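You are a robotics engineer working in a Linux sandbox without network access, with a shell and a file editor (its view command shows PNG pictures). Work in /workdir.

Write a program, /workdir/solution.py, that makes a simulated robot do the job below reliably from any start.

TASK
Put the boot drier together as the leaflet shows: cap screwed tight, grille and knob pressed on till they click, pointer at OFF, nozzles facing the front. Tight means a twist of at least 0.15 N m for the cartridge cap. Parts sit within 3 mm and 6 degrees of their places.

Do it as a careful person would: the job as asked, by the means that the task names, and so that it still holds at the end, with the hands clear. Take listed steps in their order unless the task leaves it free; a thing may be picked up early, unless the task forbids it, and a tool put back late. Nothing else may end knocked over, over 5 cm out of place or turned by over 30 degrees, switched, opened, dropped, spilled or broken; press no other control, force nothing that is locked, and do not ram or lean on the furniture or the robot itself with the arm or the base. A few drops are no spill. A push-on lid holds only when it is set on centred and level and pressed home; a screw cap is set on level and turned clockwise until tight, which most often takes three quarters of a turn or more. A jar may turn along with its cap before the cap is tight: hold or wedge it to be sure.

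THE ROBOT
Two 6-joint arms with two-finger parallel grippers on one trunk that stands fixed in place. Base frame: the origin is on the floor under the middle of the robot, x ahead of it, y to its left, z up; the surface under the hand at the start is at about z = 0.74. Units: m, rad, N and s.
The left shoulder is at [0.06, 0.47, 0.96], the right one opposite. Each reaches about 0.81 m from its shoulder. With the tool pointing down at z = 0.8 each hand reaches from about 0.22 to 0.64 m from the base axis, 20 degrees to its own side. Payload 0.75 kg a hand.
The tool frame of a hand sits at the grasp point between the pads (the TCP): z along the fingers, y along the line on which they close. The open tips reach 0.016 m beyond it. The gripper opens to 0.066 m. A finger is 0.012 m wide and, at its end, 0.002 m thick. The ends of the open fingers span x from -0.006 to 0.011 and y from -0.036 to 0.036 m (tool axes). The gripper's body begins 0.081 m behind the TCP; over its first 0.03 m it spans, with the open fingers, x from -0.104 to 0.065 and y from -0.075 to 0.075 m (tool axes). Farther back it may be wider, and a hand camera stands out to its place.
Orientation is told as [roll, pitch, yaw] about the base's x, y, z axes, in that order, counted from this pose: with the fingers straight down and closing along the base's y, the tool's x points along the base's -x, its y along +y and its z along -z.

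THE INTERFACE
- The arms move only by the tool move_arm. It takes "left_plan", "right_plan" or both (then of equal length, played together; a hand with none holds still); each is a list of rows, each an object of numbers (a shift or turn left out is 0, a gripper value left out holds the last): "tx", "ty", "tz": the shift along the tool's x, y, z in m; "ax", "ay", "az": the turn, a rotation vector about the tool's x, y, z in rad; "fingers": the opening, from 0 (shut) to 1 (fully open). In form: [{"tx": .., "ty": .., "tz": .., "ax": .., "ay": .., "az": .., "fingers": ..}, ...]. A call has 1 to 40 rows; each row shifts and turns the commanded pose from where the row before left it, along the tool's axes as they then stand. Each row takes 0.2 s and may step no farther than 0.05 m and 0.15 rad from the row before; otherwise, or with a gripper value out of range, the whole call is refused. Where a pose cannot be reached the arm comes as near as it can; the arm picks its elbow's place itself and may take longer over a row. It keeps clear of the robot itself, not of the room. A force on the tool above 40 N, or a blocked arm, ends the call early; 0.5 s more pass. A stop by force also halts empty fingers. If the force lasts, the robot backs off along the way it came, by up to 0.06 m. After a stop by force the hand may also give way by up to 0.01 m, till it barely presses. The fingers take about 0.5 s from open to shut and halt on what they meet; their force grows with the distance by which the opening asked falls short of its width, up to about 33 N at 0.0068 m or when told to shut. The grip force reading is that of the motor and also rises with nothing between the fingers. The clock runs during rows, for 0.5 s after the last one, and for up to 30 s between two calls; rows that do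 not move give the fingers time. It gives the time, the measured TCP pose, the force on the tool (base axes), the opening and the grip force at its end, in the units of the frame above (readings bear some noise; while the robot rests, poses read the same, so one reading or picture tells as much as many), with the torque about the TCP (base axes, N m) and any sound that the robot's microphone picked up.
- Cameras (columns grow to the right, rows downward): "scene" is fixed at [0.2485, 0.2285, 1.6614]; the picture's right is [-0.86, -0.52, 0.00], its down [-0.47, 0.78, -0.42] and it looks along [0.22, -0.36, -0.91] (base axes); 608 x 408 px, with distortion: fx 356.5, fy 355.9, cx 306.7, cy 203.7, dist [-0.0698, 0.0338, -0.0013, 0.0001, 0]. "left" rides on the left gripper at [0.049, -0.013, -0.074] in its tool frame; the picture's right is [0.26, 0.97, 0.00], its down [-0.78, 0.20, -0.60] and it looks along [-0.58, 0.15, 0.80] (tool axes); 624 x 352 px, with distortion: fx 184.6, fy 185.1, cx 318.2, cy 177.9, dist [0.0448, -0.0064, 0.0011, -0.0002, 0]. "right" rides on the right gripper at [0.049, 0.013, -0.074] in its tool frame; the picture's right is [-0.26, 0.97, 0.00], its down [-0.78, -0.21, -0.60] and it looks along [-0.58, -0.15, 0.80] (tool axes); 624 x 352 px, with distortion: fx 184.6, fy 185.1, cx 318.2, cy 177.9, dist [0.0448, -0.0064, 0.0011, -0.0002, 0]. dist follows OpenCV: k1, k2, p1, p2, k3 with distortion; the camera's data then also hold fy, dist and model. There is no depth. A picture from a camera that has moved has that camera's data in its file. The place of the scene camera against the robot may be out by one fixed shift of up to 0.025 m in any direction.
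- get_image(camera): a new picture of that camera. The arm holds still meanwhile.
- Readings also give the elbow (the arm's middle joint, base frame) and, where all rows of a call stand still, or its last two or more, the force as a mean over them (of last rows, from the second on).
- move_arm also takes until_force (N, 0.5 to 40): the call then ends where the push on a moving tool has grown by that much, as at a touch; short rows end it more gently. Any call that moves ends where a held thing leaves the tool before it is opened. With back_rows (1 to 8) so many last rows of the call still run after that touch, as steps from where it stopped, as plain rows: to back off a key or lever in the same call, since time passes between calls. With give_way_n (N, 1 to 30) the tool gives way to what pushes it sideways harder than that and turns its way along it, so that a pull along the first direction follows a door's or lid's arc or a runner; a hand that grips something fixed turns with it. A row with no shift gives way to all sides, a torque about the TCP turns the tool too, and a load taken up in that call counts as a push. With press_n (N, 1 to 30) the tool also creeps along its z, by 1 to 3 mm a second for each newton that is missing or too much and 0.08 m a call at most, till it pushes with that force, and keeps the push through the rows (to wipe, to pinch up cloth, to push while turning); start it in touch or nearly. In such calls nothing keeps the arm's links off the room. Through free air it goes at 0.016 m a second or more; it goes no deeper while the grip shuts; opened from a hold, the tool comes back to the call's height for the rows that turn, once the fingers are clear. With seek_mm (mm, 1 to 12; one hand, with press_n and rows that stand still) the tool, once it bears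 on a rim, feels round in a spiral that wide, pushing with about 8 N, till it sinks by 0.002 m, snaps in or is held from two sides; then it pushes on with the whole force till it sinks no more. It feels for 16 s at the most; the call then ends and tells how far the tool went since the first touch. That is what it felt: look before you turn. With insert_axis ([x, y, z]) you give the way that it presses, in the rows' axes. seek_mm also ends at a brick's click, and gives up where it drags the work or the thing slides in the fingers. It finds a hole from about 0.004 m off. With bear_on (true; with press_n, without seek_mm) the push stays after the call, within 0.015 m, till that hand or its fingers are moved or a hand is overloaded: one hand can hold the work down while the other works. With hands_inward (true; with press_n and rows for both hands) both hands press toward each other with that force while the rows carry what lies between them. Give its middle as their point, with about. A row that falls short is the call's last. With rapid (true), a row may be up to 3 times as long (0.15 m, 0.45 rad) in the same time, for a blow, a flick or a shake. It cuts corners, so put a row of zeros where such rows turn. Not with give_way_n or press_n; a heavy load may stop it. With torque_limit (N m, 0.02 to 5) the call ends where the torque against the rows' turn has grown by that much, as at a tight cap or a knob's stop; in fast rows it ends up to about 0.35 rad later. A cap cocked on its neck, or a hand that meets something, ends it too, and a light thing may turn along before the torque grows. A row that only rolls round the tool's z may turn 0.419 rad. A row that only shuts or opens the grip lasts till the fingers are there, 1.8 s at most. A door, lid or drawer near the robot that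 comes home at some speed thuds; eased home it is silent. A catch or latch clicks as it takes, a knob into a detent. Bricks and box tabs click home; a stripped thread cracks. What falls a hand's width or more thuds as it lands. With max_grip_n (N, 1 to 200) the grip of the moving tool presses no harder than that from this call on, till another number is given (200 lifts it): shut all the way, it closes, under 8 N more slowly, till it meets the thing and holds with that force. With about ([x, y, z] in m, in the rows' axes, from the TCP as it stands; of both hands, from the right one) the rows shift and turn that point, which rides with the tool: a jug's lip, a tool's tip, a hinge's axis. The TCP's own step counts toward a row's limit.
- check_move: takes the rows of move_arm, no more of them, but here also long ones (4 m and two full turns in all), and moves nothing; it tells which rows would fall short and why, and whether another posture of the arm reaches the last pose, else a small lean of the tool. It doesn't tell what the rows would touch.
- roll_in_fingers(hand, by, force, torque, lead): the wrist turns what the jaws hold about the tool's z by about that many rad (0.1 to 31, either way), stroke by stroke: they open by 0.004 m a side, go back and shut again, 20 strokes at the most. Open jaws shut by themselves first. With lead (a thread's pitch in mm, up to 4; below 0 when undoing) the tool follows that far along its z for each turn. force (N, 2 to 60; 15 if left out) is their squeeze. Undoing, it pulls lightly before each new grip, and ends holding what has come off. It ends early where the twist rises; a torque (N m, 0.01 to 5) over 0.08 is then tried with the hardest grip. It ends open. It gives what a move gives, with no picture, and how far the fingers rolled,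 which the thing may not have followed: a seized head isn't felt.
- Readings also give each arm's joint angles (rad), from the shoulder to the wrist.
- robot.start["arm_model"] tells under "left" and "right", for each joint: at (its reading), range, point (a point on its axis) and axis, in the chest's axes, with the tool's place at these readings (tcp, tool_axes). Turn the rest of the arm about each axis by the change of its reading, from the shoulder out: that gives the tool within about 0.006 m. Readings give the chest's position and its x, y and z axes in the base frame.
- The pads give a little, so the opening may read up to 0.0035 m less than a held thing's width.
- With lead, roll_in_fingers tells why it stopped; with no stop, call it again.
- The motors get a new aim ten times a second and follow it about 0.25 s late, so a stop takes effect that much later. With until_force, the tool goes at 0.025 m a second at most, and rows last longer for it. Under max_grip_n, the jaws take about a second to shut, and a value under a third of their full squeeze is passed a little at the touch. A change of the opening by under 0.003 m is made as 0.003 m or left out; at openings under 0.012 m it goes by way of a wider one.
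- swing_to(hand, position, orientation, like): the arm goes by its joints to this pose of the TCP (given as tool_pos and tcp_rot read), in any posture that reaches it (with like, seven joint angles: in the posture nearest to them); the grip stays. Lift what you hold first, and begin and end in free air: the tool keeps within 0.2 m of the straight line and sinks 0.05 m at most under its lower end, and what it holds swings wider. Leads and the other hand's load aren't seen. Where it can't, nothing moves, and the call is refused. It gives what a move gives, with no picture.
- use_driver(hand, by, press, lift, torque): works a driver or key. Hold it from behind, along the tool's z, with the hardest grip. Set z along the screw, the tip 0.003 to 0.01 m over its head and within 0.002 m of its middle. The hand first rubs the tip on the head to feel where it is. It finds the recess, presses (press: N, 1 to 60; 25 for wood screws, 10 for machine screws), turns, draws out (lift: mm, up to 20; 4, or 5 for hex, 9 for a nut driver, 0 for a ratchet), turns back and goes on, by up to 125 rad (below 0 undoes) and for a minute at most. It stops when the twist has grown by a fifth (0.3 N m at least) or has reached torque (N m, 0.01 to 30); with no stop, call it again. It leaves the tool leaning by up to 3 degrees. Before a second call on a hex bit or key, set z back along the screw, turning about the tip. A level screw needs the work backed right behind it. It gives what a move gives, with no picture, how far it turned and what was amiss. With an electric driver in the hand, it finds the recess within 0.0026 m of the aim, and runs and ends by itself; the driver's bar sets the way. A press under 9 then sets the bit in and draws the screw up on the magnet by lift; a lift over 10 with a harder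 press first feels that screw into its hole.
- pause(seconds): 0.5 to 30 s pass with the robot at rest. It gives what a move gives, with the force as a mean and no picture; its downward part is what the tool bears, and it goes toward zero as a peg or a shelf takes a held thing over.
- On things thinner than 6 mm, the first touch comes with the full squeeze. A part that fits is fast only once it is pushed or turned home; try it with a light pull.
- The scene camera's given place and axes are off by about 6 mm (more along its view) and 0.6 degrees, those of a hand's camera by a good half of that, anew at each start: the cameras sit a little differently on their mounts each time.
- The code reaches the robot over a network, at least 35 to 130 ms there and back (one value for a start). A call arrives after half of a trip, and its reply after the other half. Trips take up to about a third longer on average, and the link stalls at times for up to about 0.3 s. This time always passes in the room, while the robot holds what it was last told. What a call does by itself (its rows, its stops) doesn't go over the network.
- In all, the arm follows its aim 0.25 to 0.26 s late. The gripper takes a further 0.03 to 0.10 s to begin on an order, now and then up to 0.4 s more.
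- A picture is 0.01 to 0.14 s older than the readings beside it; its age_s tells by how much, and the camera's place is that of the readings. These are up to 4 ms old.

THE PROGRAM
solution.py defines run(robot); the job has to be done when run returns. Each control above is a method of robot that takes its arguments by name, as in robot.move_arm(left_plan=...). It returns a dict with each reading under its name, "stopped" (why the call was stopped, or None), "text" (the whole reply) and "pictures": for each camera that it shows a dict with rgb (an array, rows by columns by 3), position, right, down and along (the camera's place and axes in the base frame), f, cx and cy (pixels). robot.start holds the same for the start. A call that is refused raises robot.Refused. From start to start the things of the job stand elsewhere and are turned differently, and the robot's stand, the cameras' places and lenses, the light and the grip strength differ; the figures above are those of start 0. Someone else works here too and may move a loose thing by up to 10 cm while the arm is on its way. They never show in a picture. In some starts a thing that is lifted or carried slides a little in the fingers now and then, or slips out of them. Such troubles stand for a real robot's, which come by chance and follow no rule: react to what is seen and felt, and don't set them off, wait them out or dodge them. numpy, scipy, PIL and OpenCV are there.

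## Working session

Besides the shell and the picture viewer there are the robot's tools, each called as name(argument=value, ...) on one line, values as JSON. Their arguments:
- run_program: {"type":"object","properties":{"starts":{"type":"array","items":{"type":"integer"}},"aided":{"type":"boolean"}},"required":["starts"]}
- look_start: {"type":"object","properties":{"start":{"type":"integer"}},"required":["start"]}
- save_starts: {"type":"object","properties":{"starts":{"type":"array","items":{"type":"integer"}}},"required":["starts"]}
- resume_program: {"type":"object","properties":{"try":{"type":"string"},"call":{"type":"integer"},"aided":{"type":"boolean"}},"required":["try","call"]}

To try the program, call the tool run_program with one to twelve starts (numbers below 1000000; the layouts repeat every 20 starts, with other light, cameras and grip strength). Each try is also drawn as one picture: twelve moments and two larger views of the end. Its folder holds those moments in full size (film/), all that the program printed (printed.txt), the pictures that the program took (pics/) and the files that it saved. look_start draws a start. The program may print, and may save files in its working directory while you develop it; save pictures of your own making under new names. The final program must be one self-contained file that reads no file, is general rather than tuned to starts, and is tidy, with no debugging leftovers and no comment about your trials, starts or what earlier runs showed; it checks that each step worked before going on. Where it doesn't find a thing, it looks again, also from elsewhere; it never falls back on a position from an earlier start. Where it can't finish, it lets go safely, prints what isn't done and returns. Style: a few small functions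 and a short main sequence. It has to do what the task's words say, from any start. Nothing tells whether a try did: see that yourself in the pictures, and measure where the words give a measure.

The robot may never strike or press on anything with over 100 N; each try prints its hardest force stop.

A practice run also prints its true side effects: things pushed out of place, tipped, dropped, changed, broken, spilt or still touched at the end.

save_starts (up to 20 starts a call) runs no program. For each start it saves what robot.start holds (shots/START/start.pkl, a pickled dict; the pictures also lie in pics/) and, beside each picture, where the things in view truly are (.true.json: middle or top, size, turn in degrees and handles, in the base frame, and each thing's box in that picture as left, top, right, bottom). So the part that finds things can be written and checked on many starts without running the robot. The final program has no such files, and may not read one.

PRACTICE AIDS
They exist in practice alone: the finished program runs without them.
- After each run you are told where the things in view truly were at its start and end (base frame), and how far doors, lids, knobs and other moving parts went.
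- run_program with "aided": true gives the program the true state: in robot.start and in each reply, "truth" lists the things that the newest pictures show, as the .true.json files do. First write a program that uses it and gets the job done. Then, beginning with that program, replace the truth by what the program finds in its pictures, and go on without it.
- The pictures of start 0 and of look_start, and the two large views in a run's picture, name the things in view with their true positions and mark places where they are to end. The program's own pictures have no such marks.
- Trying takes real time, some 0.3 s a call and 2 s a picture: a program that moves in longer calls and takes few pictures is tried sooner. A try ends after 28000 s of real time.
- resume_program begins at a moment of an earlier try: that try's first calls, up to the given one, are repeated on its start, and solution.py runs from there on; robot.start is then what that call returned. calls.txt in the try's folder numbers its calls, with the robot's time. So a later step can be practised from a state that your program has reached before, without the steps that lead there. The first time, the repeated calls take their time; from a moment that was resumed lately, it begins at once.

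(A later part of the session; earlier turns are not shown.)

View /workdir/runs/051_start344/film.png

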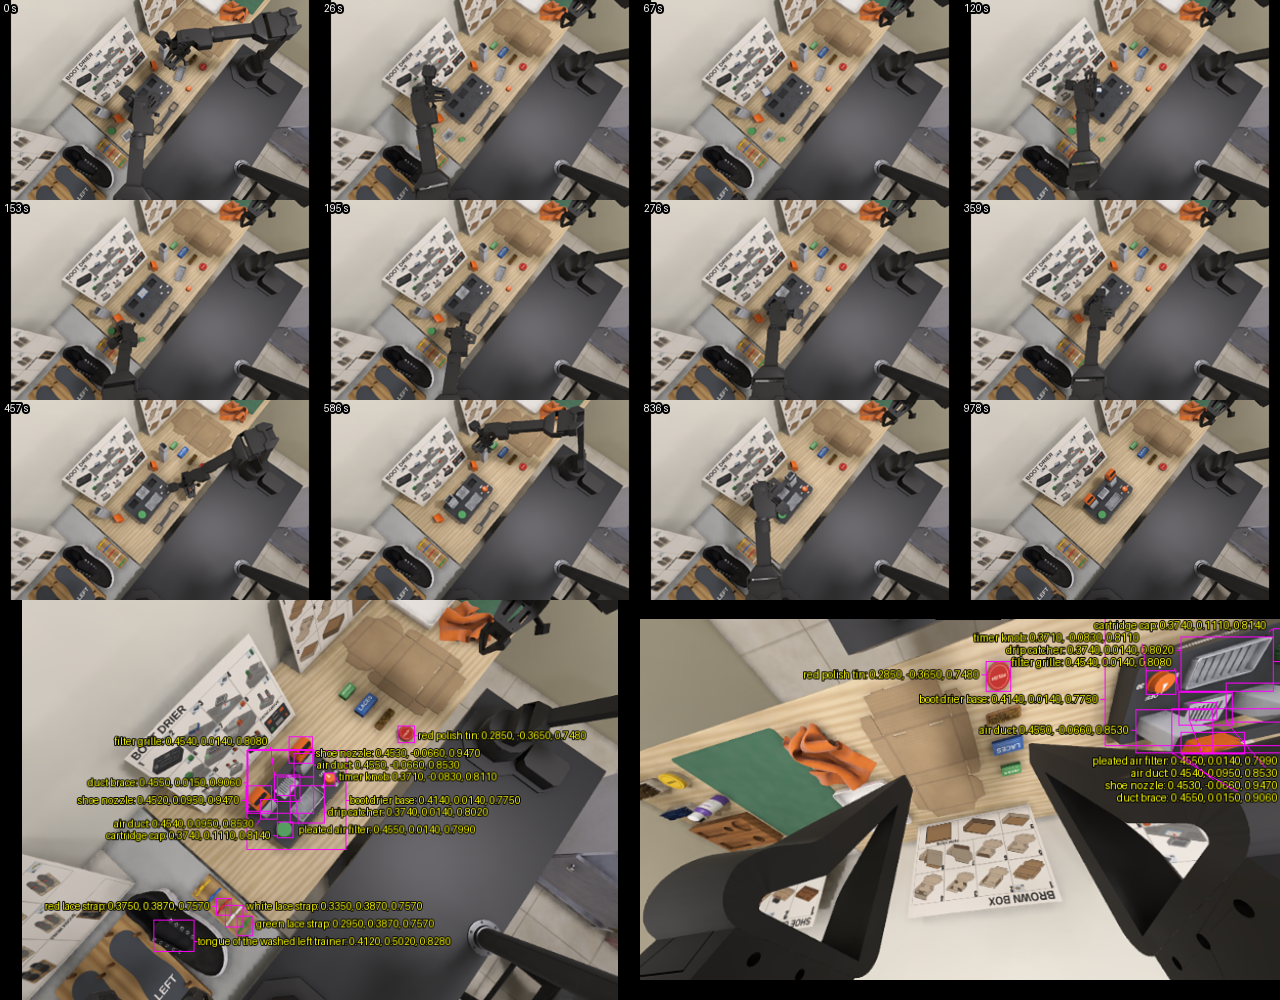

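run_program(starts=[350,351,352,353,354,355,356,357,358,359])

```text
start 350: the program ran to its end; ended at 805 s after 380 calls; force stops 0; side effects: none; picture: runs/052_start350/film.png
truly, at the start (base frame, m): boot drier base middle [0.373, 0.078, 0.775], turned -89.0 degrees; pleated air filter middle [0.226, 0.265, 0.75], turned -71.0 degrees; scent cartridge middle [0.503, 0.054, 0.765], turned 82.0 degrees; drip catcher middle [0.305, -0.164, 0.749], turned 88.0 degrees; air duct middle [0.503, 0.183, 0.819], turned 150.0 degrees; shoe nozzle middle [0.464, 0.263, 0.774], turned 71.0 degrees; air duct middle [0.502, -0.124, 0.819], turned 132.0 degrees; shoe nozzle middle [0.411, -0.105, 0.774], turned -79.0 degrees; duct brace middle [0.217, 0.059, 0.747], turned -86.0 degrees; filter grille middle [0.325, 0.282, 0.747], turned 96.0 degrees; cartridge cap middle [0.397, 0.335, 0.753], turned -95.0 degrees; timer knob middle [0.225, -0.104, 0.75], turned -120.0 degrees; leaflet middle [0.634, 0.077, 0.88], turned -91.0 degrees; suede brush middle [0.318, -0.315, 0.749], turned -90.0 degrees; spare laces middle [0.395, -0.315, 0.748], turned -90.0 degrees; red polish tin middle [0.235, -0.315, 0.748], turned -90.0 degrees
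truly, at the end (base frame, m): boot drier base middle [0.373, 0.078, 0.775], turned -89.0 degrees; pleated air filter middle [0.413, 0.078, 0.799], turned 92.0 degrees; drip catcher middle [0.332, 0.078, 0.802], turned -89.0 degrees; air duct middle [0.411, 0.158, 0.853], turned 91.0 degrees; shoe nozzle middle [0.408, 0.159, 0.947], turned -89.0 degrees; air duct middle [0.415, -0.001, 0.853], turned 92.0 degrees; shoe nozzle middle [0.412, -0.001, 0.947], turned -87.0 degrees; duct brace middle [0.413, 0.079, 0.906], turned 91.0 degrees; filter grille middle [0.413, 0.079, 0.808], turned 91.0 degrees; cartridge cap middle [0.33, 0.174, 0.814], turned 104.0 degrees; timer knob middle [0.331, -0.02, 0.811], turned -87.0 degrees; tongue of the washed left trainer middle [0.362, 0.552, 0.828], turned to -0.0 degrees (shut 0.0, open 50.0); green lace strap middle [0.245, 0.437, 0.757], turned -90.0 degrees; white lace strap middle [0.285, 0.437, 0.757], turned -90.0 degrees; red lace strap middle [0.325, 0.437, 0.757], turned -90.0 degrees; brown box left front ear middle [0.26, -0.417, 0.741], turned to -0.0 degrees (shut 90.0, open 0.0)
truly, parts that move: tongue of the washed left trainer turns from 0 (shut) to 50 (open) degrees: -0 at the start, -0 to -0 on the way, -0 at the end; brown box left front ear turns from 90 (shut) to 0 (open) degrees: -0 at the start, -0 to -0 on the way, -0 at the end; brown box wall top turns from 90 (shut) to 0 (open) degrees: -0 at the start, -0 to -0 on the way, -0 at the end
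The boot drier is put together.

start 351: the program ran to its end; ended at 865 s after 423 calls; force stops 0; side effects: none; picture: runs/052_start351/film.png
truly, at the start (base frame, m): boot drier base middle [0.411, 0.06, 0.775], turned -92.0 degrees; pleated air filter middle [0.288, 0.311, 0.75], turned -77.0 degrees; scent cartridge middle [0.533, 0.193, 0.765], turned 15.0 degrees; drip catcher middle [0.387, -0.172, 0.749], turned -83.0 degrees; air duct middle [0.565, 0.35, 0.819], turned 17.0 degrees; shoe nozzle middle [0.542, 0.254, 0.774], turned -25.0 degrees; air duct middle [0.546, 0.089, 0.819], turned -31.0 degrees; shoe nozzle middle [0.492, -0.15, 0.774], turned -82.0 degrees; duct brace middle [0.271, 0.061, 0.747], turned -86.0 degrees; filter grille middle [0.375, 0.301, 0.747], turned 78.0 degrees; cartridge cap middle [0.467, 0.283, 0.753], turned -101.0 degrees; timer knob middle [0.258, -0.093, 0.75], turned -124.0 degrees; suede brush middle [0.368, -0.315, 0.749], turned -90.0 degrees; spare laces middle [0.445, -0.315, 0.748], turned -90.0 degrees; red polish tin middle [0.285, -0.315, 0.748], turned -90.0 degrees; suede eraser middle [0.522, -0.315, 0.748], turned -90.0 degrees
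truly, at the end (base frame, m): boot drier base middle [0.412, 0.06, 0.775], turned -92.0 degrees; pleated air filter middle [0.451, 0.059, 0.799], turned 88.0 degrees; drip catcher middle [0.372, 0.062, 0.802], turned 88.0 degrees; air duct middle [0.454, 0.138, 0.853], turned -92.0 degrees; shoe nozzle middle [0.452, 0.138, 0.947], turned -92.0 degrees; air duct middle [0.449, -0.022, 0.853], turned -92.0 degrees; shoe nozzle middle [0.447, -0.021, 0.947], turned -92.0 degrees; duct brace middle [0.452, 0.058, 0.906], turned 88.0 degrees; filter grille middle [0.452, 0.059, 0.808], turned 88.0 degrees; cartridge cap middle [0.375, 0.158, 0.814], turned -159.0 degrees; timer knob middle [0.365, -0.036, 0.811], turned -91.0 degrees; tongue of the washed left trainer middle [0.411, 0.552, 0.828], turned to -0.0 degrees (shut 0.0, open 50.0); white lace strap middle [0.335, 0.437, 0.757], turned -90.0 degrees; red lace strap middle [0.375, 0.437, 0.757], turned -90.0 degrees; brown box left front ear middle [0.311, -0.417, 0.741], turned to -0.0 degrees (shut 90.0, open 0.0); red polish tin middle [0.285, -0.315, 0.748], turned -90.0 degrees
truly, parts that move: tongue of the washed left trainer turns from 0 (shut) to 50 (open) degrees: -0 at the start, -0 to -0 on the way, -0 at the end; brown box left front ear turns from 90 (shut) to 0 (open) degrees: -0 at the start, -0 to -0 on the way, -0 at the end; brown box inner wall turns from 90 (shut) to 0 (open) degrees: 0 at the start, 0 to 0 on the way, 0 at the end
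Trying again: the filter is no longer where it was
Trying again: the knob doesn't sit right for pressing
The boot drier is put together.

start 352: the program ran to its end; ended at 806 s after 387 calls; force stops 0; side effects: none; picture: runs/052_start352/film.png
truly, at the start (base frame, m): boot drier base middle [0.365, 0.065, 0.775], turned -90.0 degrees; pleated air filter middle [0.213, 0.252, 0.75], turned -95.0 degrees; scent cartridge middle [0.226, 0.184, 0.765], turned 123.0 degrees; drip catcher middle [0.319, -0.168, 0.749], turned -99.0 degrees; air duct middle [0.488, 0.192, 0.819], turned 68.0 degrees; shoe nozzle middle [0.485, 0.285, 0.774], turned -122.0 degrees; air duct middle [0.501, -0.229, 0.819], turned -115.0 degrees; shoe nozzle middle [0.435, -0.133, 0.774], turned -61.0 degrees; duct brace middle [0.218, 0.03, 0.747], turned -88.0 degrees; filter grille middle [0.324, 0.322, 0.747], turned -168.0 degrees; cartridge cap middle [0.375, 0.248, 0.753], turned -76.0 degrees; timer knob middle [0.226, -0.154, 0.75], turned -156.0 degrees; suede brush middle [0.318, -0.315, 0.749], turned -90.0 degrees; spare laces middle [0.395, -0.315, 0.748], turned -90.0 degrees; red polish tin middle [0.235, -0.315, 0.748], turned -90.0 degrees; suede eraser middle [0.472, -0.315, 0.748], turned -90.0 degrees
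truly, at the end (base frame, m): boot drier base middle [0.365, 0.065, 0.775], turned -90.0 degrees; pleated air filter middle [0.405, 0.065, 0.799], turned 90.0 degrees; drip catcher middle [0.325, 0.066, 0.802], turned 90.0 degrees; air duct middle [0.405, 0.145, 0.853], turned -90.0 degrees; shoe nozzle middle [0.403, 0.144, 0.947], turned -90.0 degrees; air duct middle [0.405, -0.015, 0.853], turned -90.0 degrees; shoe nozzle middle [0.402, -0.015, 0.947], turned -89.0 degrees; duct brace middle [0.405, 0.065, 0.906], turned 90.0 degrees; filter grille middle [0.405, 0.065, 0.808], turned 90.0 degrees; cartridge cap middle [0.325, 0.162, 0.814], turned 168.0 degrees; timer knob middle [0.321, -0.032, 0.811], turned -90.0 degrees; tongue of the washed left trainer middle [0.361, 0.552, 0.828], turned to -0.0 degrees (shut 0.0, open 50.0); green lace strap middle [0.245, 0.437, 0.757], turned -90.0 degrees; white lace strap middle [0.285, 0.437, 0.757], turned -90.0 degrees; red lace strap middle [0.325, 0.437, 0.757], turned -90.0 degrees; brown box left front ear middle [0.261, -0.417, 0.741], turned to -0.0 degrees (shut 90.0, open 0.0)
truly, parts that move: tongue of the washed left trainer turns from 0 (shut) to 50 (open) degrees: -0 at the start, -0 to -0 on the way, -0 at the end; brown box left front ear turns from 90 (shut) to 0 (open) degrees: -0 at the start, -0 to -0 on the way, -0 at the end; brown box left side turns from 90 (shut) to 0 (open) degrees: 0 at the start, 0 to 0 on the way, 0 at the end; brown box left back ear turns from 90 (shut) to 0 (open) degrees: 0 at the start, 0 to 0 on the way, 0 at the end; brown box left lid wing turns from 90 (shut) to 0 (open) degrees: 0 at the start, 0 to 0 on the way, 0 at the end
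Trying again: the cap is no longer where it was
The boot drier is put together.

start 353: the program ran to its end; ended at 740 s after 374 calls; force stops 1, the hardest at 40 N; side effects: none; picture: runs/052_start353/film.png
truly, at the start (base frame, m): boot drier base middle [0.426, -0.026, 0.775], turned -90.0 degrees; pleated air filter middle [0.284, 0.219, 0.75], turned -76.0 degrees; scent cartridge middle [0.559, 0.084, 0.765], turned -45.0 degrees; drip catcher middle [0.329, -0.317, 0.749], turned -179.0 degrees; air duct middle [0.652, 0.238, 0.819], turned -36.0 degrees; shoe nozzle middle [0.524, 0.169, 0.774], turned -129.0 degrees; air duct middle [0.615, -0.308, 0.819], turned -49.0 degrees; shoe nozzle middle [0.468, -0.226, 0.774], turned -95.0 degrees; duct brace middle [0.274, 0.017, 0.747], turned -83.0 degrees; filter grille middle [0.383, 0.178, 0.747], turned 179.0 degrees; cartridge cap middle [0.49, 0.247, 0.753], turned -175.0 degrees; timer knob middle [0.305, -0.181, 0.75], turned 164.0 degrees; suede brush middle [0.368, -0.415, 0.749], turned -90.0 degrees; red polish tin middle [0.285, -0.415, 0.748], turned -90.0 degrees; leaflet middle [0.684, -0.035, 0.88], turned -90.0 degrees; white lace strap middle [0.335, 0.337, 0.757], turned -90.0 degrees
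truly, at the end (base frame, m): boot drier base middle [0.426, -0.027, 0.775], turned -90.0 degrees; pleated air filter middle [0.466, -0.027, 0.799], turned 90.0 degrees; drip catcher middle [0.387, -0.026, 0.802], turned -90.0 degrees; air duct middle [0.466, 0.054, 0.853], turned -91.0 degrees; shoe nozzle middle [0.463, 0.054, 0.947], turned -91.0 degrees; air duct middle [0.466, -0.106, 0.853], turned -90.0 degrees; shoe nozzle middle [0.463, -0.107, 0.947], turned -90.0 degrees; duct brace middle [0.466, -0.026, 0.906], turned -90.0 degrees; filter grille middle [0.466, -0.027, 0.808], turned 90.0 degrees; cartridge cap middle [0.387, 0.071, 0.814], turned -156.0 degrees; timer knob middle [0.381, -0.123, 0.811], turned -92.0 degrees; tongue of the washed left trainer middle [0.412, 0.452, 0.828], turned to -0.0 degrees (shut 0.0, open 50.0); green lace strap middle [0.295, 0.337, 0.757], turned -90.0 degrees; red polish tin middle [0.285, -0.415, 0.748], turned -90.0 degrees; white lace strap middle [0.335, 0.337, 0.757], turned -90.0 degrees; red lace strap middle [0.375, 0.337, 0.757], turned -90.0 degrees
truly, parts that move: tongue of the washed left trainer turns from 0 (shut) to 50 (open) degrees: -0 at the start, -0 to -0 on the way, -0 at the end; brown box left front ear turns from 90 (shut) to 0 (open) degrees: -0 at the start, -0 to -0 on the way, -0 at the end; brown box left lid wing turns from 90 (shut) to 0 (open) degrees: 0 at the start, 0 to 0 on the way, 0 at the end
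Trying again: the drip catcher is no longer where it was
The boot drier is put together.

start 354: the program ran to its end; ended at 806 s after 388 calls; force stops 0; side effects: none; picture: runs/052_start354/film.png
truly, at the start (base frame, m): boot drier base middle [0.392, -0.041, 0.775], turned -92.0 degrees; pleated air filter middle [0.226, 0.205, 0.75], turned -78.0 degrees; scent cartridge middle [0.462, 0.194, 0.765], turned 113.0 degrees; drip catcher middle [0.367, -0.267, 0.749], turned -85.0 degrees; air duct middle [0.571, 0.23, 0.819], turned -72.0 degrees; shoe nozzle middle [0.395, 0.172, 0.774], turned 36.0 degrees; air duct middle [0.473, -0.34, 0.819], turned 131.0 degrees; shoe nozzle middle [0.478, -0.225, 0.774], turned -64.0 degrees; duct brace middle [0.234, -0.025, 0.747], turned -82.0 degrees; filter grille middle [0.313, 0.182, 0.747], turned -82.0 degrees; cartridge cap middle [0.392, 0.245, 0.753], turned -88.0 degrees; timer knob middle [0.238, -0.243, 0.75], turned -144.0 degrees; spare laces middle [0.395, -0.415, 0.748], turned -90.0 degrees; suede brush middle [0.318, -0.415, 0.749], turned -90.0 degrees; suede eraser middle [0.472, -0.415, 0.748], turned -90.0 degrees; leaflet middle [0.621, -0.032, 0.88], turned -86.0 degrees
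truly, at the end (base frame, m): boot drier base middle [0.392, -0.04, 0.775], turned -92.0 degrees; pleated air filter middle [0.432, -0.042, 0.799], turned 89.0 degrees; drip catcher middle [0.352, -0.039, 0.802], turned -92.0 degrees; air duct middle [0.434, 0.039, 0.853], turned -92.0 degrees; shoe nozzle middle [0.432, 0.039, 0.947], turned -92.0 degrees; air duct middle [0.429, -0.122, 0.853], turned -91.0 degrees; shoe nozzle middle [0.427, -0.122, 0.947], turned -91.0 degrees; duct brace middle [0.432, -0.041, 0.906], turned -92.0 degrees; filter grille middle [0.432, -0.042, 0.808], turned -91.0 degrees; cartridge cap middle [0.355, 0.058, 0.814], turned -40.0 degrees; timer knob middle [0.345, -0.136, 0.811], turned -93.0 degrees; tongue of the washed left trainer middle [0.362, 0.452, 0.828], turned to -0.0 degrees (shut 0.0, open 50.0); red polish tin middle [0.235, -0.415, 0.748], turned -90.0 degrees; green lace strap middle [0.245, 0.337, 0.757], turned -90.0 degrees; white lace strap middle [0.285, 0.337, 0.757], turned -90.0 degrees; suede brush middle [0.318, -0.415, 0.749], turned -90.0 degrees
truly, parts that move: tongue of the washed left trainer turns from 0 (shut) to 50 (open) degrees: -0 at the start, -0 to -0 on the way, -0 at the end; brown box left side turns from 90 (shut) to 0 (open) degrees: 0 at the start, 0 to 0 on the way, 0 at the end; brown box left front ear turns from 90 (shut) to 0 (open) degrees: -0 at the start, -0 to -0 on the way, -0 at the end; brown box left back ear turns from 90 (shut) to 0 (open) degrees: 0 at the start, 0 to 0 on the way, 0 at the end; brown box left lid wing turns from 90 (shut) to 0 (open) degrees: 0 at the start, 0 to 0 on the way, 0 at the end
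The boot drier is put together.

start 355: the program ran to its end; ended at 790 s after 373 calls; force stops 0; side effects: none; picture: runs/052_start355/film.png
truly, at the start (base frame, m): boot drier base middle [0.454, -0.07, 0.775], turned -87.0 degrees; pleated air filter middle [0.319, 0.089, 0.75], turned -76.0 degrees; scent cartridge middle [0.575, 0.159, 0.765], turned 96.0 degrees; drip catcher middle [0.518, -0.37, 0.749], turned 0.0 degrees; air duct middle [0.39, 0.196, 0.819], turned 173.0 degrees; shoe nozzle middle [0.495, 0.126, 0.774], turned -88.0 degrees; air duct middle [0.586, -0.191, 0.819], turned -107.0 degrees; shoe nozzle middle [0.538, -0.276, 0.774], turned -42.0 degrees; duct brace middle [0.321, -0.099, 0.747], turned -91.0 degrees; filter grille middle [0.418, 0.12, 0.747], turned -90.0 degrees; cartridge cap middle [0.489, 0.19, 0.753], turned -85.0 degrees; timer knob middle [0.311, -0.305, 0.75], turned -158.0 degrees; suede brush middle [0.418, -0.465, 0.749], turned -90.0 degrees; red polish tin middle [0.335, -0.465, 0.748], turned -90.0 degrees; spare laces middle [0.495, -0.465, 0.748], turned -90.0 degrees; suede eraser middle [0.572, -0.465, 0.748], turned -90.0 degrees
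truly, at the end (base frame, m): boot drier base middle [0.453, -0.069, 0.775], turned -86.0 degrees; pleated air filter middle [0.493, -0.067, 0.799], turned -86.0 degrees; drip catcher middle [0.413, -0.071, 0.802], turned 94.0 degrees; air duct middle [0.488, 0.013, 0.853], turned -87.0 degrees; shoe nozzle middle [0.485, 0.013, 0.947], turned -87.0 degrees; air duct middle [0.498, -0.146, 0.853], turned -86.0 degrees; shoe nozzle middle [0.495, -0.146, 0.947], turned -86.0 degrees; duct brace middle [0.493, -0.066, 0.906], turned 94.0 degrees; filter grille middle [0.493, -0.067, 0.808], turned -86.0 degrees; cartridge cap middle [0.407, 0.025, 0.814], turned -58.0 degrees; timer knob middle [0.415, -0.169, 0.811], turned -85.0 degrees; tongue of the washed left trainer middle [0.462, 0.402, 0.828], turned to -0.0 degrees (shut 0.0, open 50.0); red polish tin middle [0.335, -0.465, 0.748], turned -90.0 degrees; green lace strap middle [0.345, 0.287, 0.757], turned -90.0 degrees; white lace strap middle [0.385, 0.287, 0.757], turned -90.0 degrees; suede brush middle [0.418, -0.465, 0.749], turned -90.0 degrees
truly, parts that move: tongue of the washed left trainer turns from 0 (shut) to 50 (open) degrees: -0 at the start, -0 to -0 on the way, -0 at the end; brown box left back ear turns from 90 (shut) to 0 (open) degrees: 0 at the start, 0 to 0 on the way, 0 at the end; brown box left front ear turns from 90 (shut) to 0 (open) degrees: -0 at the start, -0 to -0 on the way, -0 at the end
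The boot drier is put together.

start 356: the program ran to its end; ended at 814 s after 396 calls; force stops 0; side effects: none; picture: runs/052_start356/film.png
truly, at the start (base frame, m): boot drier base middle [0.358, -0.029, 0.775], turned -87.0 degrees; pleated air filter middle [0.22, 0.217, 0.75], turned -73.0 degrees; scent cartridge middle [0.294, 0.242, 0.765], turned -37.0 degrees; drip catcher middle [0.409, -0.318, 0.749], turned 16.0 degrees; air duct middle [0.491, 0.15, 0.819], turned 148.0 degrees; shoe nozzle middle [0.415, 0.164, 0.774], turned -113.0 degrees; air duct middle [0.501, -0.068, 0.819], turned 0.0 degrees; shoe nozzle middle [0.313, -0.231, 0.774], turned -74.0 degrees; duct brace middle [0.212, 0.015, 0.747], turned -90.0 degrees; filter grille middle [0.317, 0.16, 0.747], turned -84.0 degrees; cartridge cap middle [0.446, 0.243, 0.753], turned -89.0 degrees; timer knob middle [0.234, -0.259, 0.75], turned -163.0 degrees; leaflet middle [0.634, -0.035, 0.88], turned -90.0 degrees; suede brush middle [0.318, -0.415, 0.749], turned -90.0 degrees; spare laces middle [0.395, -0.415, 0.748], turned -90.0 degrees; red polish tin middle [0.235, -0.415, 0.748], turned -90.0 degrees
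truly, at the end (base frame, m): boot drier base middle [0.358, -0.029, 0.775], turned -87.0 degrees; pleated air filter middle [0.398, -0.027, 0.799], turned 93.0 degrees; drip catcher middle [0.319, -0.031, 0.802], turned 93.0 degrees; air duct middle [0.394, 0.053, 0.853], turned 93.0 degrees; shoe nozzle middle [0.392, 0.052, 0.947], turned -87.0 degrees; air duct middle [0.403, -0.107, 0.853], turned 93.0 degrees; shoe nozzle middle [0.401, -0.108, 0.947], turned -87.0 degrees; duct brace middle [0.399, -0.027, 0.906], turned -87.0 degrees; filter grille middle [0.398, -0.027, 0.808], turned 93.0 degrees; cartridge cap middle [0.313, 0.066, 0.814], turned 127.0 degrees; timer knob middle [0.32, -0.128, 0.811], turned -87.0 degrees; tongue of the washed left trainer middle [0.362, 0.452, 0.828], turned to -0.0 degrees (shut 0.0, open 50.0); green lace strap middle [0.245, 0.337, 0.757], turned -90.0 degrees; red polish tin middle [0.235, -0.415, 0.748], turned -90.0 degrees; white lace strap middle [0.285, 0.337, 0.757], turned -90.0 degrees; washed left trainer middle [0.36, 0.454, 0.801], turned 90.0 degrees
truly, parts that move: tongue of the washed left trainer turns from 0 (shut) to 50 (open) degrees: -0 at the start, -0 to -0 on the way, -0 at the end; brown box left back ear turns from 90 (shut) to 0 (open) degrees: 0 at the start, 0 to 0 on the way, 0 at the end; brown box left front ear turns from 90 (shut) to 0 (open) degrees: -0 at the start, -0 to -0 on the way, -0 at the end
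The boot drier is put together.

start 357: the program ran to its end; ended at 846 s after 411 calls; force stops 0; side effects: none; picture: runs/052_start357/film.png
truly, at the start (base frame, m): boot drier base middle [0.455, -0.024, 0.775], turned -92.0 degrees; pleated air filter middle [0.356, 0.255, 0.75], turned 6.0 degrees; scent cartridge middle [0.569, 0.075, 0.765], turned -99.0 degrees; drip catcher middle [0.364, -0.329, 0.749], turned -178.0 degrees; air duct middle [0.695, 0.258, 0.819], turned -46.0 degrees; shoe nozzle middle [0.518, 0.164, 0.774], turned -120.0 degrees; air duct middle [0.559, -0.319, 0.819], turned -130.0 degrees; shoe nozzle middle [0.52, -0.21, 0.774], turned -79.0 degrees; duct brace middle [0.306, -0.074, 0.747], turned -87.0 degrees; filter grille middle [0.413, 0.169, 0.747], turned -88.0 degrees; cartridge cap middle [0.589, 0.211, 0.753], turned -84.0 degrees; timer knob middle [0.428, -0.248, 0.75], turned -17.0 degrees; spare laces middle [0.495, -0.415, 0.748], turned -90.0 degrees; suede brush middle [0.418, -0.415, 0.749], turned -90.0 degrees; suede eraser middle [0.572, -0.415, 0.748], turned -90.0 degrees; red polish tin middle [0.335, -0.415, 0.748], turned -90.0 degrees
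truly, at the end (base frame, m): boot drier base middle [0.455, -0.023, 0.775], turned -92.0 degrees; pleated air filter middle [0.495, -0.025, 0.799], turned 88.0 degrees; drip catcher middle [0.415, -0.021, 0.802], turned 88.0 degrees; air duct middle [0.498, 0.055, 0.853], turned -92.0 degrees; shoe nozzle middle [0.495, 0.055, 0.947], turned -92.0 degrees; air duct middle [0.492, -0.105, 0.853], turned -91.0 degrees; shoe nozzle middle [0.489, -0.105, 0.947], turned -90.0 degrees; duct brace middle [0.495, -0.024, 0.906], turned 88.0 degrees; filter grille middle [0.495, -0.025, 0.808], turned -92.0 degrees; cartridge cap middle [0.418, 0.075, 0.814], turned 42.0 degrees; timer knob middle [0.407, -0.119, 0.811], turned -92.0 degrees; tongue of the washed left trainer middle [0.462, 0.452, 0.828], turned to -0.0 degrees (shut 0.0, open 50.0); red polish tin middle [0.335, -0.415, 0.748], turned -90.0 degrees; green lace strap middle [0.345, 0.337, 0.757], turned -90.0 degrees; white lace strap middle [0.385, 0.337, 0.757], turned -90.0 degrees; brown box left front ear middle [0.36, -0.517, 0.741], turned to -0.0 degrees (shut 90.0, open 0.0)
truly, parts that move: tongue of the washed left trainer turns from 0 (shut) to 50 (open) degrees: -0 at the start, -0 to -0 on the way, -0 at the end; brown box left front ear turns from 90 (shut) to 0 (open) degrees: -0 at the start, -0 to -0 on the way, -0 at the end; brown box left back ear turns from 90 (shut) to 0 (open) degrees: 0 at the start, 0 to 0 on the way, 0 at the end
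Trying again: the knob doesn't sit right for pressing
The boot drier is put together.

start 358: the program ran to its end; ended at 1036 s after 445 calls; force stops 1, the hardest at 40 N; side effects: none; picture: runs/052_start358/film.png
truly, at the start (base frame, m): boot drier base middle [0.399, 0.01, 0.775], turned -88.0 degrees; pleated air filter middle [0.293, 0.204, 0.75], turned -115.0 degrees; scent cartridge middle [0.534, 0.0, 0.765], turned 115.0 degrees; drip catcher middle [0.489, -0.208, 0.749], turned -79.0 degrees; air duct middle [0.63, 0.283, 0.819], turned -159.0 degrees; shoe nozzle middle [0.463, 0.202, 0.774], turned -143.0 degrees; air duct middle [0.405, -0.258, 0.819], turned -5.0 degrees; shoe nozzle middle [0.376, -0.171, 0.774], turned -80.0 degrees; duct brace middle [0.259, 0.047, 0.747], turned -92.0 degrees; filter grille middle [0.374, 0.253, 0.747], turned -103.0 degrees; cartridge cap middle [0.522, 0.294, 0.753], turned -91.0 degrees; timer knob middle [0.305, -0.247, 0.75], turned -160.0 degrees; red lace strap middle [0.375, 0.387, 0.757], turned -90.0 degrees; blue lace strap middle [0.415, 0.387, 0.757], turned -90.0 degrees; white lace strap middle [0.335, 0.387, 0.757], turned -90.0 degrees; yellow lace strap middle [0.455, 0.387, 0.757], turned -90.0 degrees
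truly, at the end (base frame, m): boot drier base middle [0.397, 0.01, 0.775], turned -88.0 degrees; pleated air filter middle [0.437, 0.011, 0.799], turned 92.0 degrees; drip catcher middle [0.356, 0.008, 0.802], turned 92.0 degrees; air duct middle [0.435, 0.09, 0.853], turned 92.0 degrees; shoe nozzle middle [0.432, 0.09, 0.947], turned -88.0 degrees; air duct middle [0.44, -0.069, 0.853], turned 92.0 degrees; shoe nozzle middle [0.438, -0.07, 0.947], turned -88.0 degrees; duct brace middle [0.437, 0.01, 0.906], turned 92.0 degrees; filter grille middle [0.437, 0.011, 0.808], turned 92.0 degrees; cartridge cap middle [0.354, 0.105, 0.814], turned -14.0 degrees; timer knob middle [0.356, -0.089, 0.811], turned -89.0 degrees; tongue of the washed left trainer middle [0.411, 0.502, 0.828], turned to -0.0 degrees (shut 0.0, open 50.0); green lace strap middle [0.295, 0.387, 0.757], turned -90.0 degrees; white lace strap middle [0.335, 0.387, 0.757], turned -90.0 degrees; red polish tin middle [0.285, -0.365, 0.748], turned -90.0 degrees; red lace strap middle [0.375, 0.387, 0.757], turned -90.0 degrees
truly, parts that move: tongue of the washed left trainer turns from 0 (shut) to 50 (open) degrees: -0 at the start, -0 to -0 on the way, -0 at the end; brown box left side turns from 90 (shut) to 0 (open) degrees: 0 at the start, 0 to 0 on the way, 0 at the end; brown box left front ear turns from 90 (shut) to 0 (open) degrees: -0 at the start, -0 to -0 on the way, -0 at the end
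Trying again: the cap is no longer where it was
Trying again: the air duct is not in the fingers
The boot drier is put together.

start 359: the program ran to its end; ended at 760 s after 380 calls; force stops 0; side effects: none; picture: runs/052_start359/film.png
truly, at the start (base frame, m): boot drier base middle [0.475, -0.017, 0.775], turned -88.0 degrees; pleated air filter middle [0.298, 0.165, 0.75], turned -92.0 degrees; scent cartridge middle [0.593, 0.029, 0.765], turned 117.0 degrees; drip catcher middle [0.471, -0.3, 0.749], turned 174.0 degrees; air duct middle [0.623, 0.239, 0.819], turned 4.0 degrees; shoe nozzle middle [0.527, 0.172, 0.774], turned -162.0 degrees; air duct middle [0.598, -0.221, 0.819], turned -154.0 degrees; shoe nozzle middle [0.503, -0.212, 0.774], turned -66.0 degrees; duct brace middle [0.326, -0.009, 0.747], turned -85.0 degrees; filter grille middle [0.418, 0.17, 0.747], turned -87.0 degrees; cartridge cap middle [0.456, 0.249, 0.753], turned 55.0 degrees; timer knob middle [0.32, -0.224, 0.75], turned -138.0 degrees; green lace strap middle [0.345, 0.337, 0.757], turned -90.0 degrees; red polish tin middle [0.335, -0.415, 0.748], turned -90.0 degrees; white lace strap middle [0.385, 0.337, 0.757], turned -90.0 degrees; suede brush middle [0.418, -0.415, 0.749], turned -90.0 degrees
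truly, at the end (base frame, m): boot drier base middle [0.475, -0.017, 0.775], turned -88.0 degrees; pleated air filter middle [0.515, -0.015, 0.799], turned -88.0 degrees; drip catcher middle [0.436, -0.018, 0.802], turned 92.0 degrees; air duct middle [0.512, 0.065, 0.853], turned -88.0 degrees; shoe nozzle middle [0.51, 0.064, 0.947], turned -88.0 degrees; air duct middle [0.519, -0.095, 0.853], turned -88.0 degrees; shoe nozzle middle [0.517, -0.094, 0.947], turned -88.0 degrees; duct brace middle [0.516, -0.015, 0.906], turned 92.0 degrees; filter grille middle [0.515, -0.015, 0.808], turned -88.0 degrees; cartridge cap middle [0.431, 0.078, 0.814], turned 59.0 degrees; timer knob middle [0.435, -0.116, 0.811], turned -86.0 degrees; tongue of the washed left trainer middle [0.462, 0.452, 0.828], turned to -0.0 degrees (shut 0.0, open 50.0); green lace strap middle [0.345, 0.337, 0.757], turned -90.0 degrees; red polish tin middle [0.335, -0.415, 0.748], turned -90.0 degrees; white lace strap middle [0.385, 0.337, 0.757], turned -90.0 degrees; brown box left front ear middle [0.36, -0.517, 0.741], turned to -0.0 degrees (shut 90.0, open 0.0)
truly, parts that move: tongue of the washed left trainer turns from 0 (shut) to 50 (open) degrees: -0 at the start, -0 to -0 on the way, -0 at the end; brown box left front ear turns from 90 (shut) to 0 (open) degrees: -0 at the start, -0 to -0 on the way, -0 at the end
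The boot drier is put together.
```

```bash
cd /workdir; md5sum solution.py runs/05[12]_*/solution.py | awk '{print $1}' | sort | uniq -c; cat runs/05[12]_*/printed.txt | sort | uniq -c; python3 - <<'E'
import cv2,glob,numpy as np
out=[]
for r in sorted(glob.glob('runs/05[12]_*')):
    im=cv2.imread(sorted(glob.glob(r+'/film/*.png'))[-1])[20:350,110:520];im=im.copy();cv2.putText(im,r[-3:],(4,18),0,0.6,(0,255,255),2);out.append(im)
cv2.imwrite('v/m.png',np.vstack([np.hstack(out[i:i+5]) for i in range(0,20,5)]))
E
```

```text
     21 e946cfce8375f0ef74e458c6e0d0a994
     20 The boot drier is put together.
      2 Trying again: the air duct is not in the fingers
      2 Trying again: the cap is no longer where it was
      1 Trying again: the drip catcher is no longer where it was
      1 Trying again: the filter is no longer where it was
      3 Trying again: the knob doesn't sit right for pressing
```

View /workdir/v/m.png

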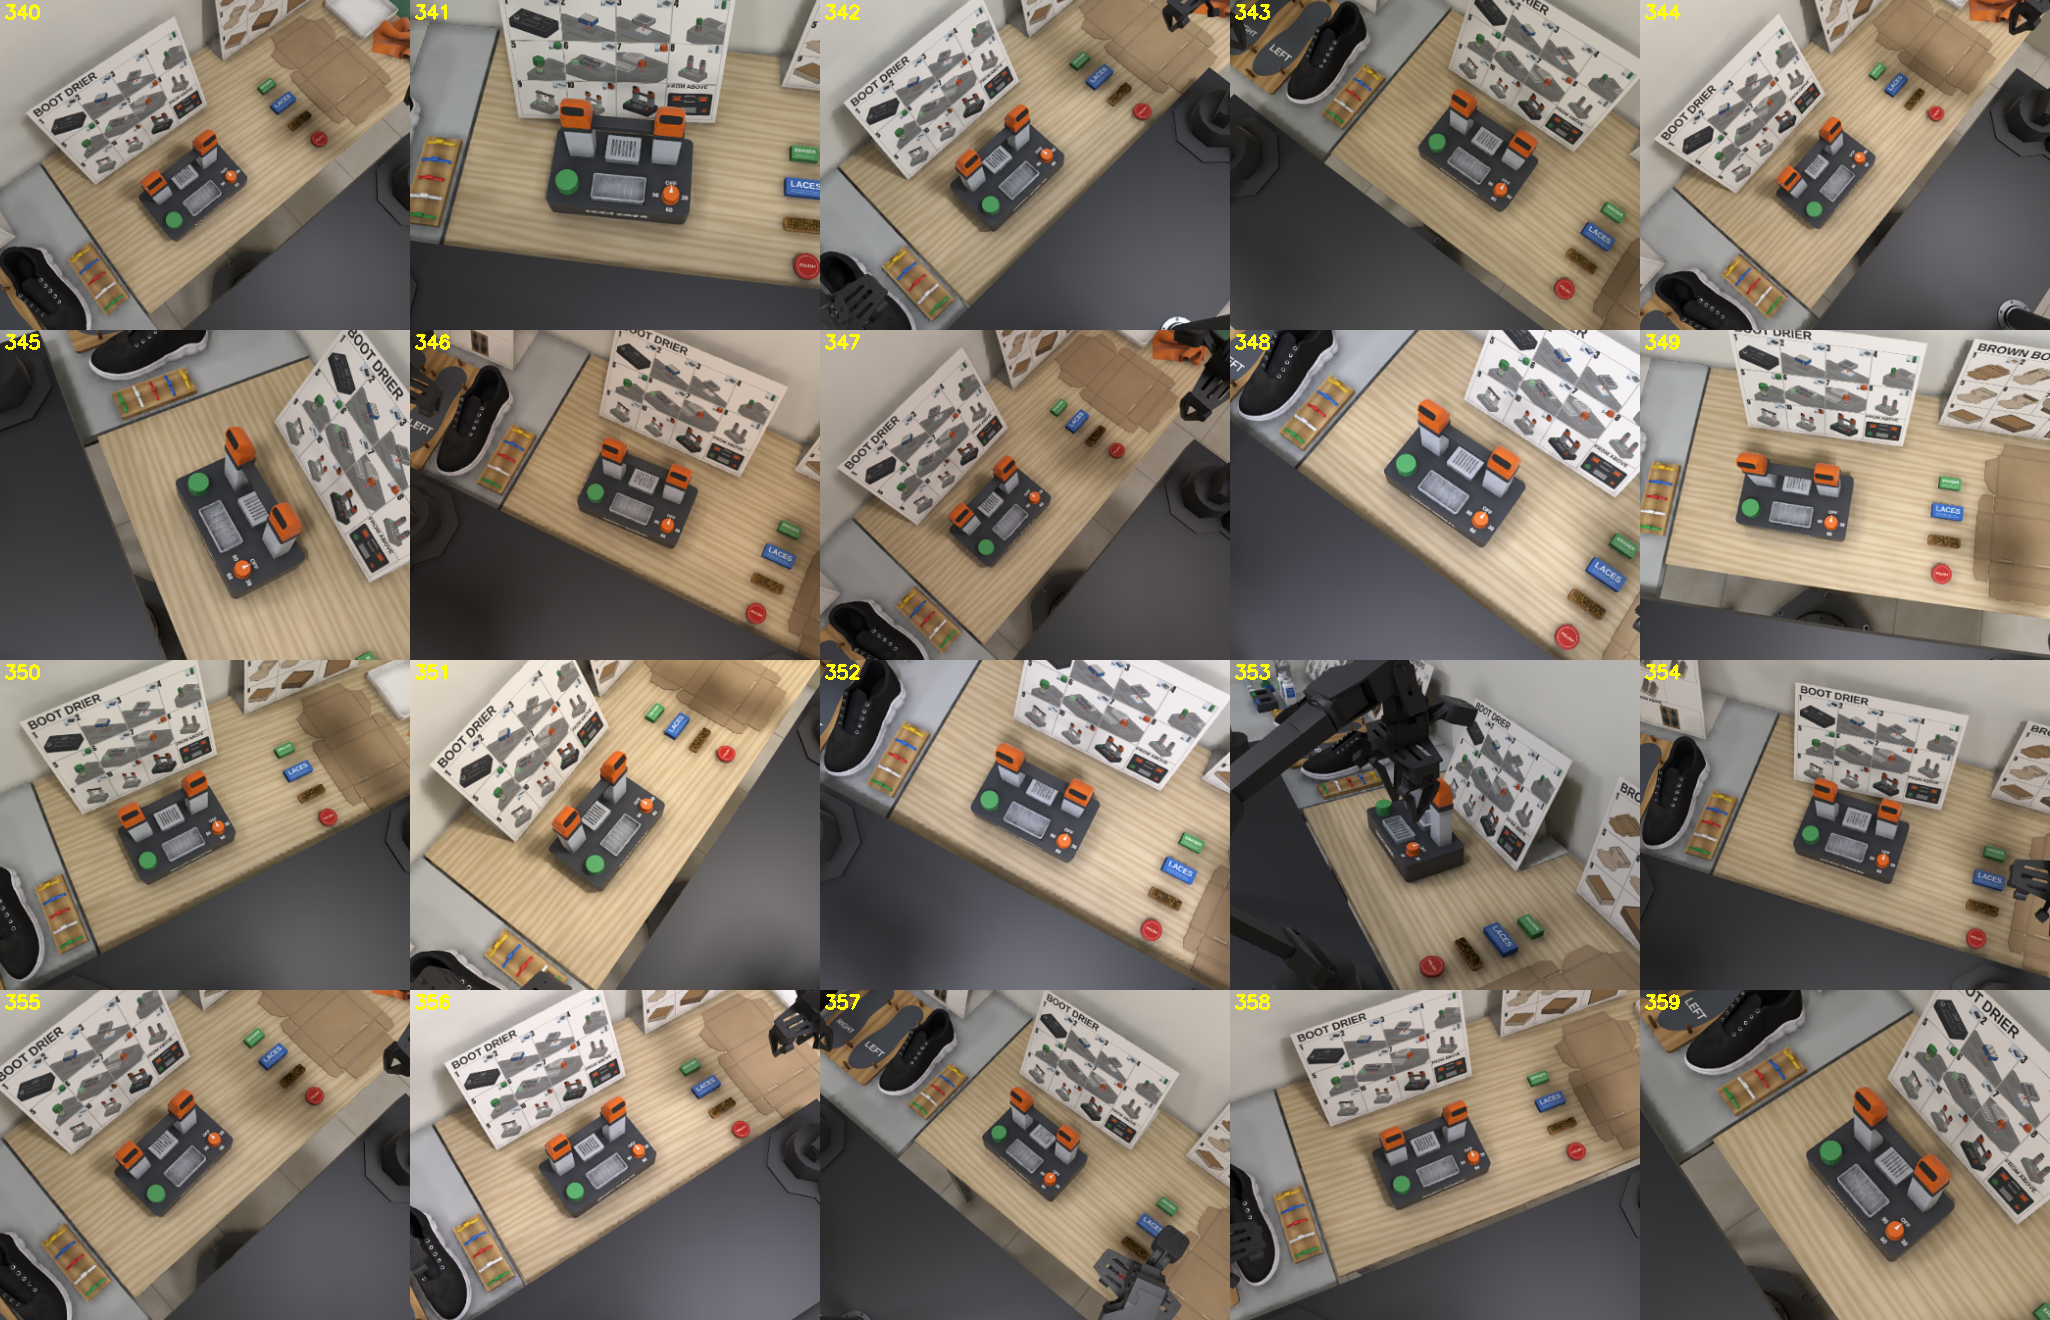

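```bash
cd /workdir; ls runs/052_start353/film; tail -6 runs/052_start353/calls.txt
```

```text
00_0s.png
01_25s.png
02_59s.png
03_106s.png
04_135s.png
05_176s.png
06_236s.png
07_305s.png
08_380s.png
09_471s.png
10_617s.png
11_740s.png
369 727.2 s get_image
370 730.8 s move_arm
371 730.9 s get_image
372 733.5 s move_arm
373 736.1 s move_arm
374 740.1 s move_arm
```

View /workdir/runs/052_start353/film.png

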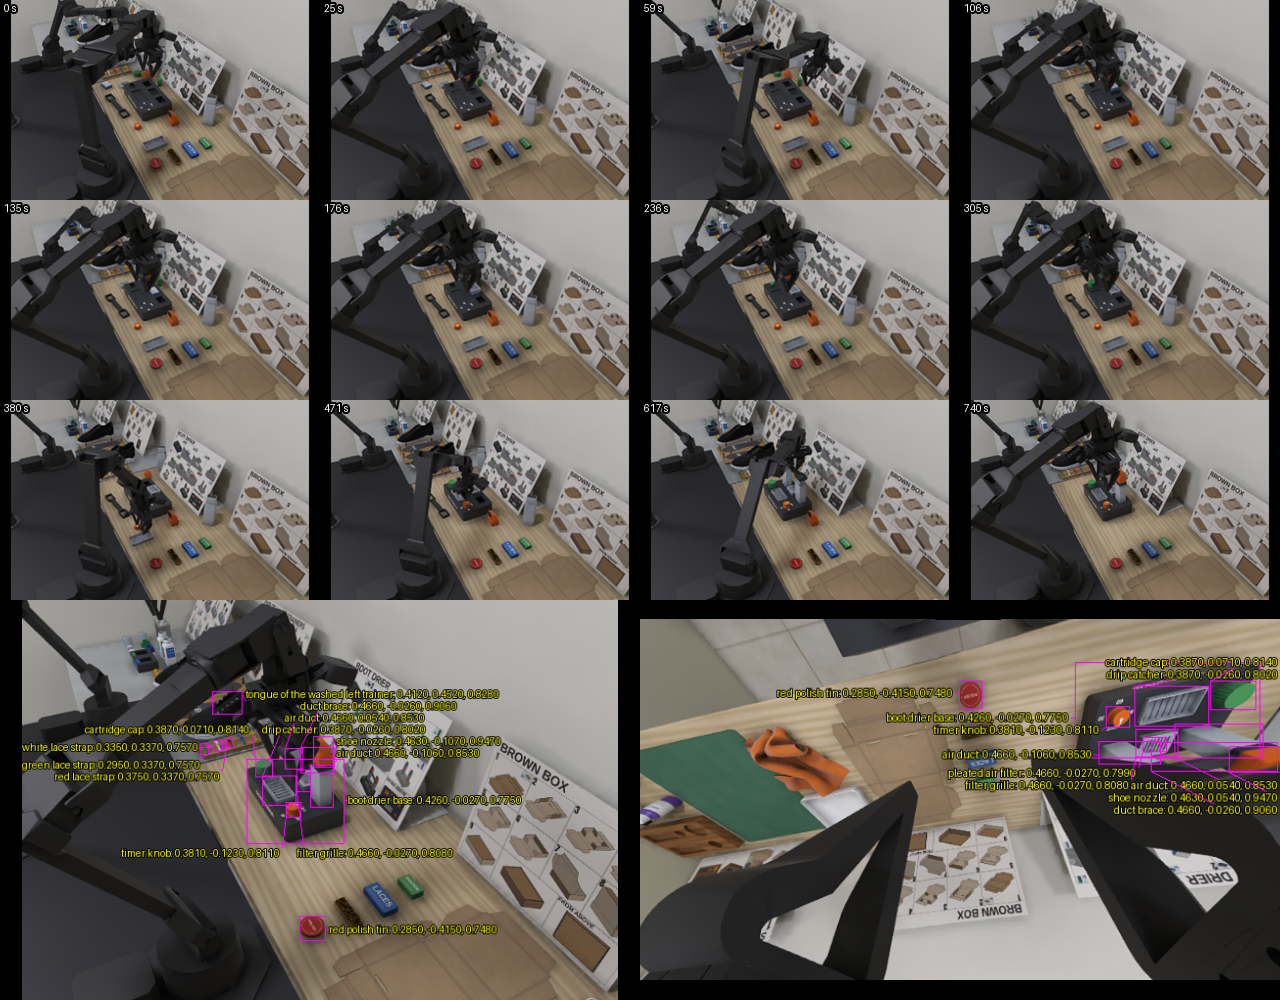

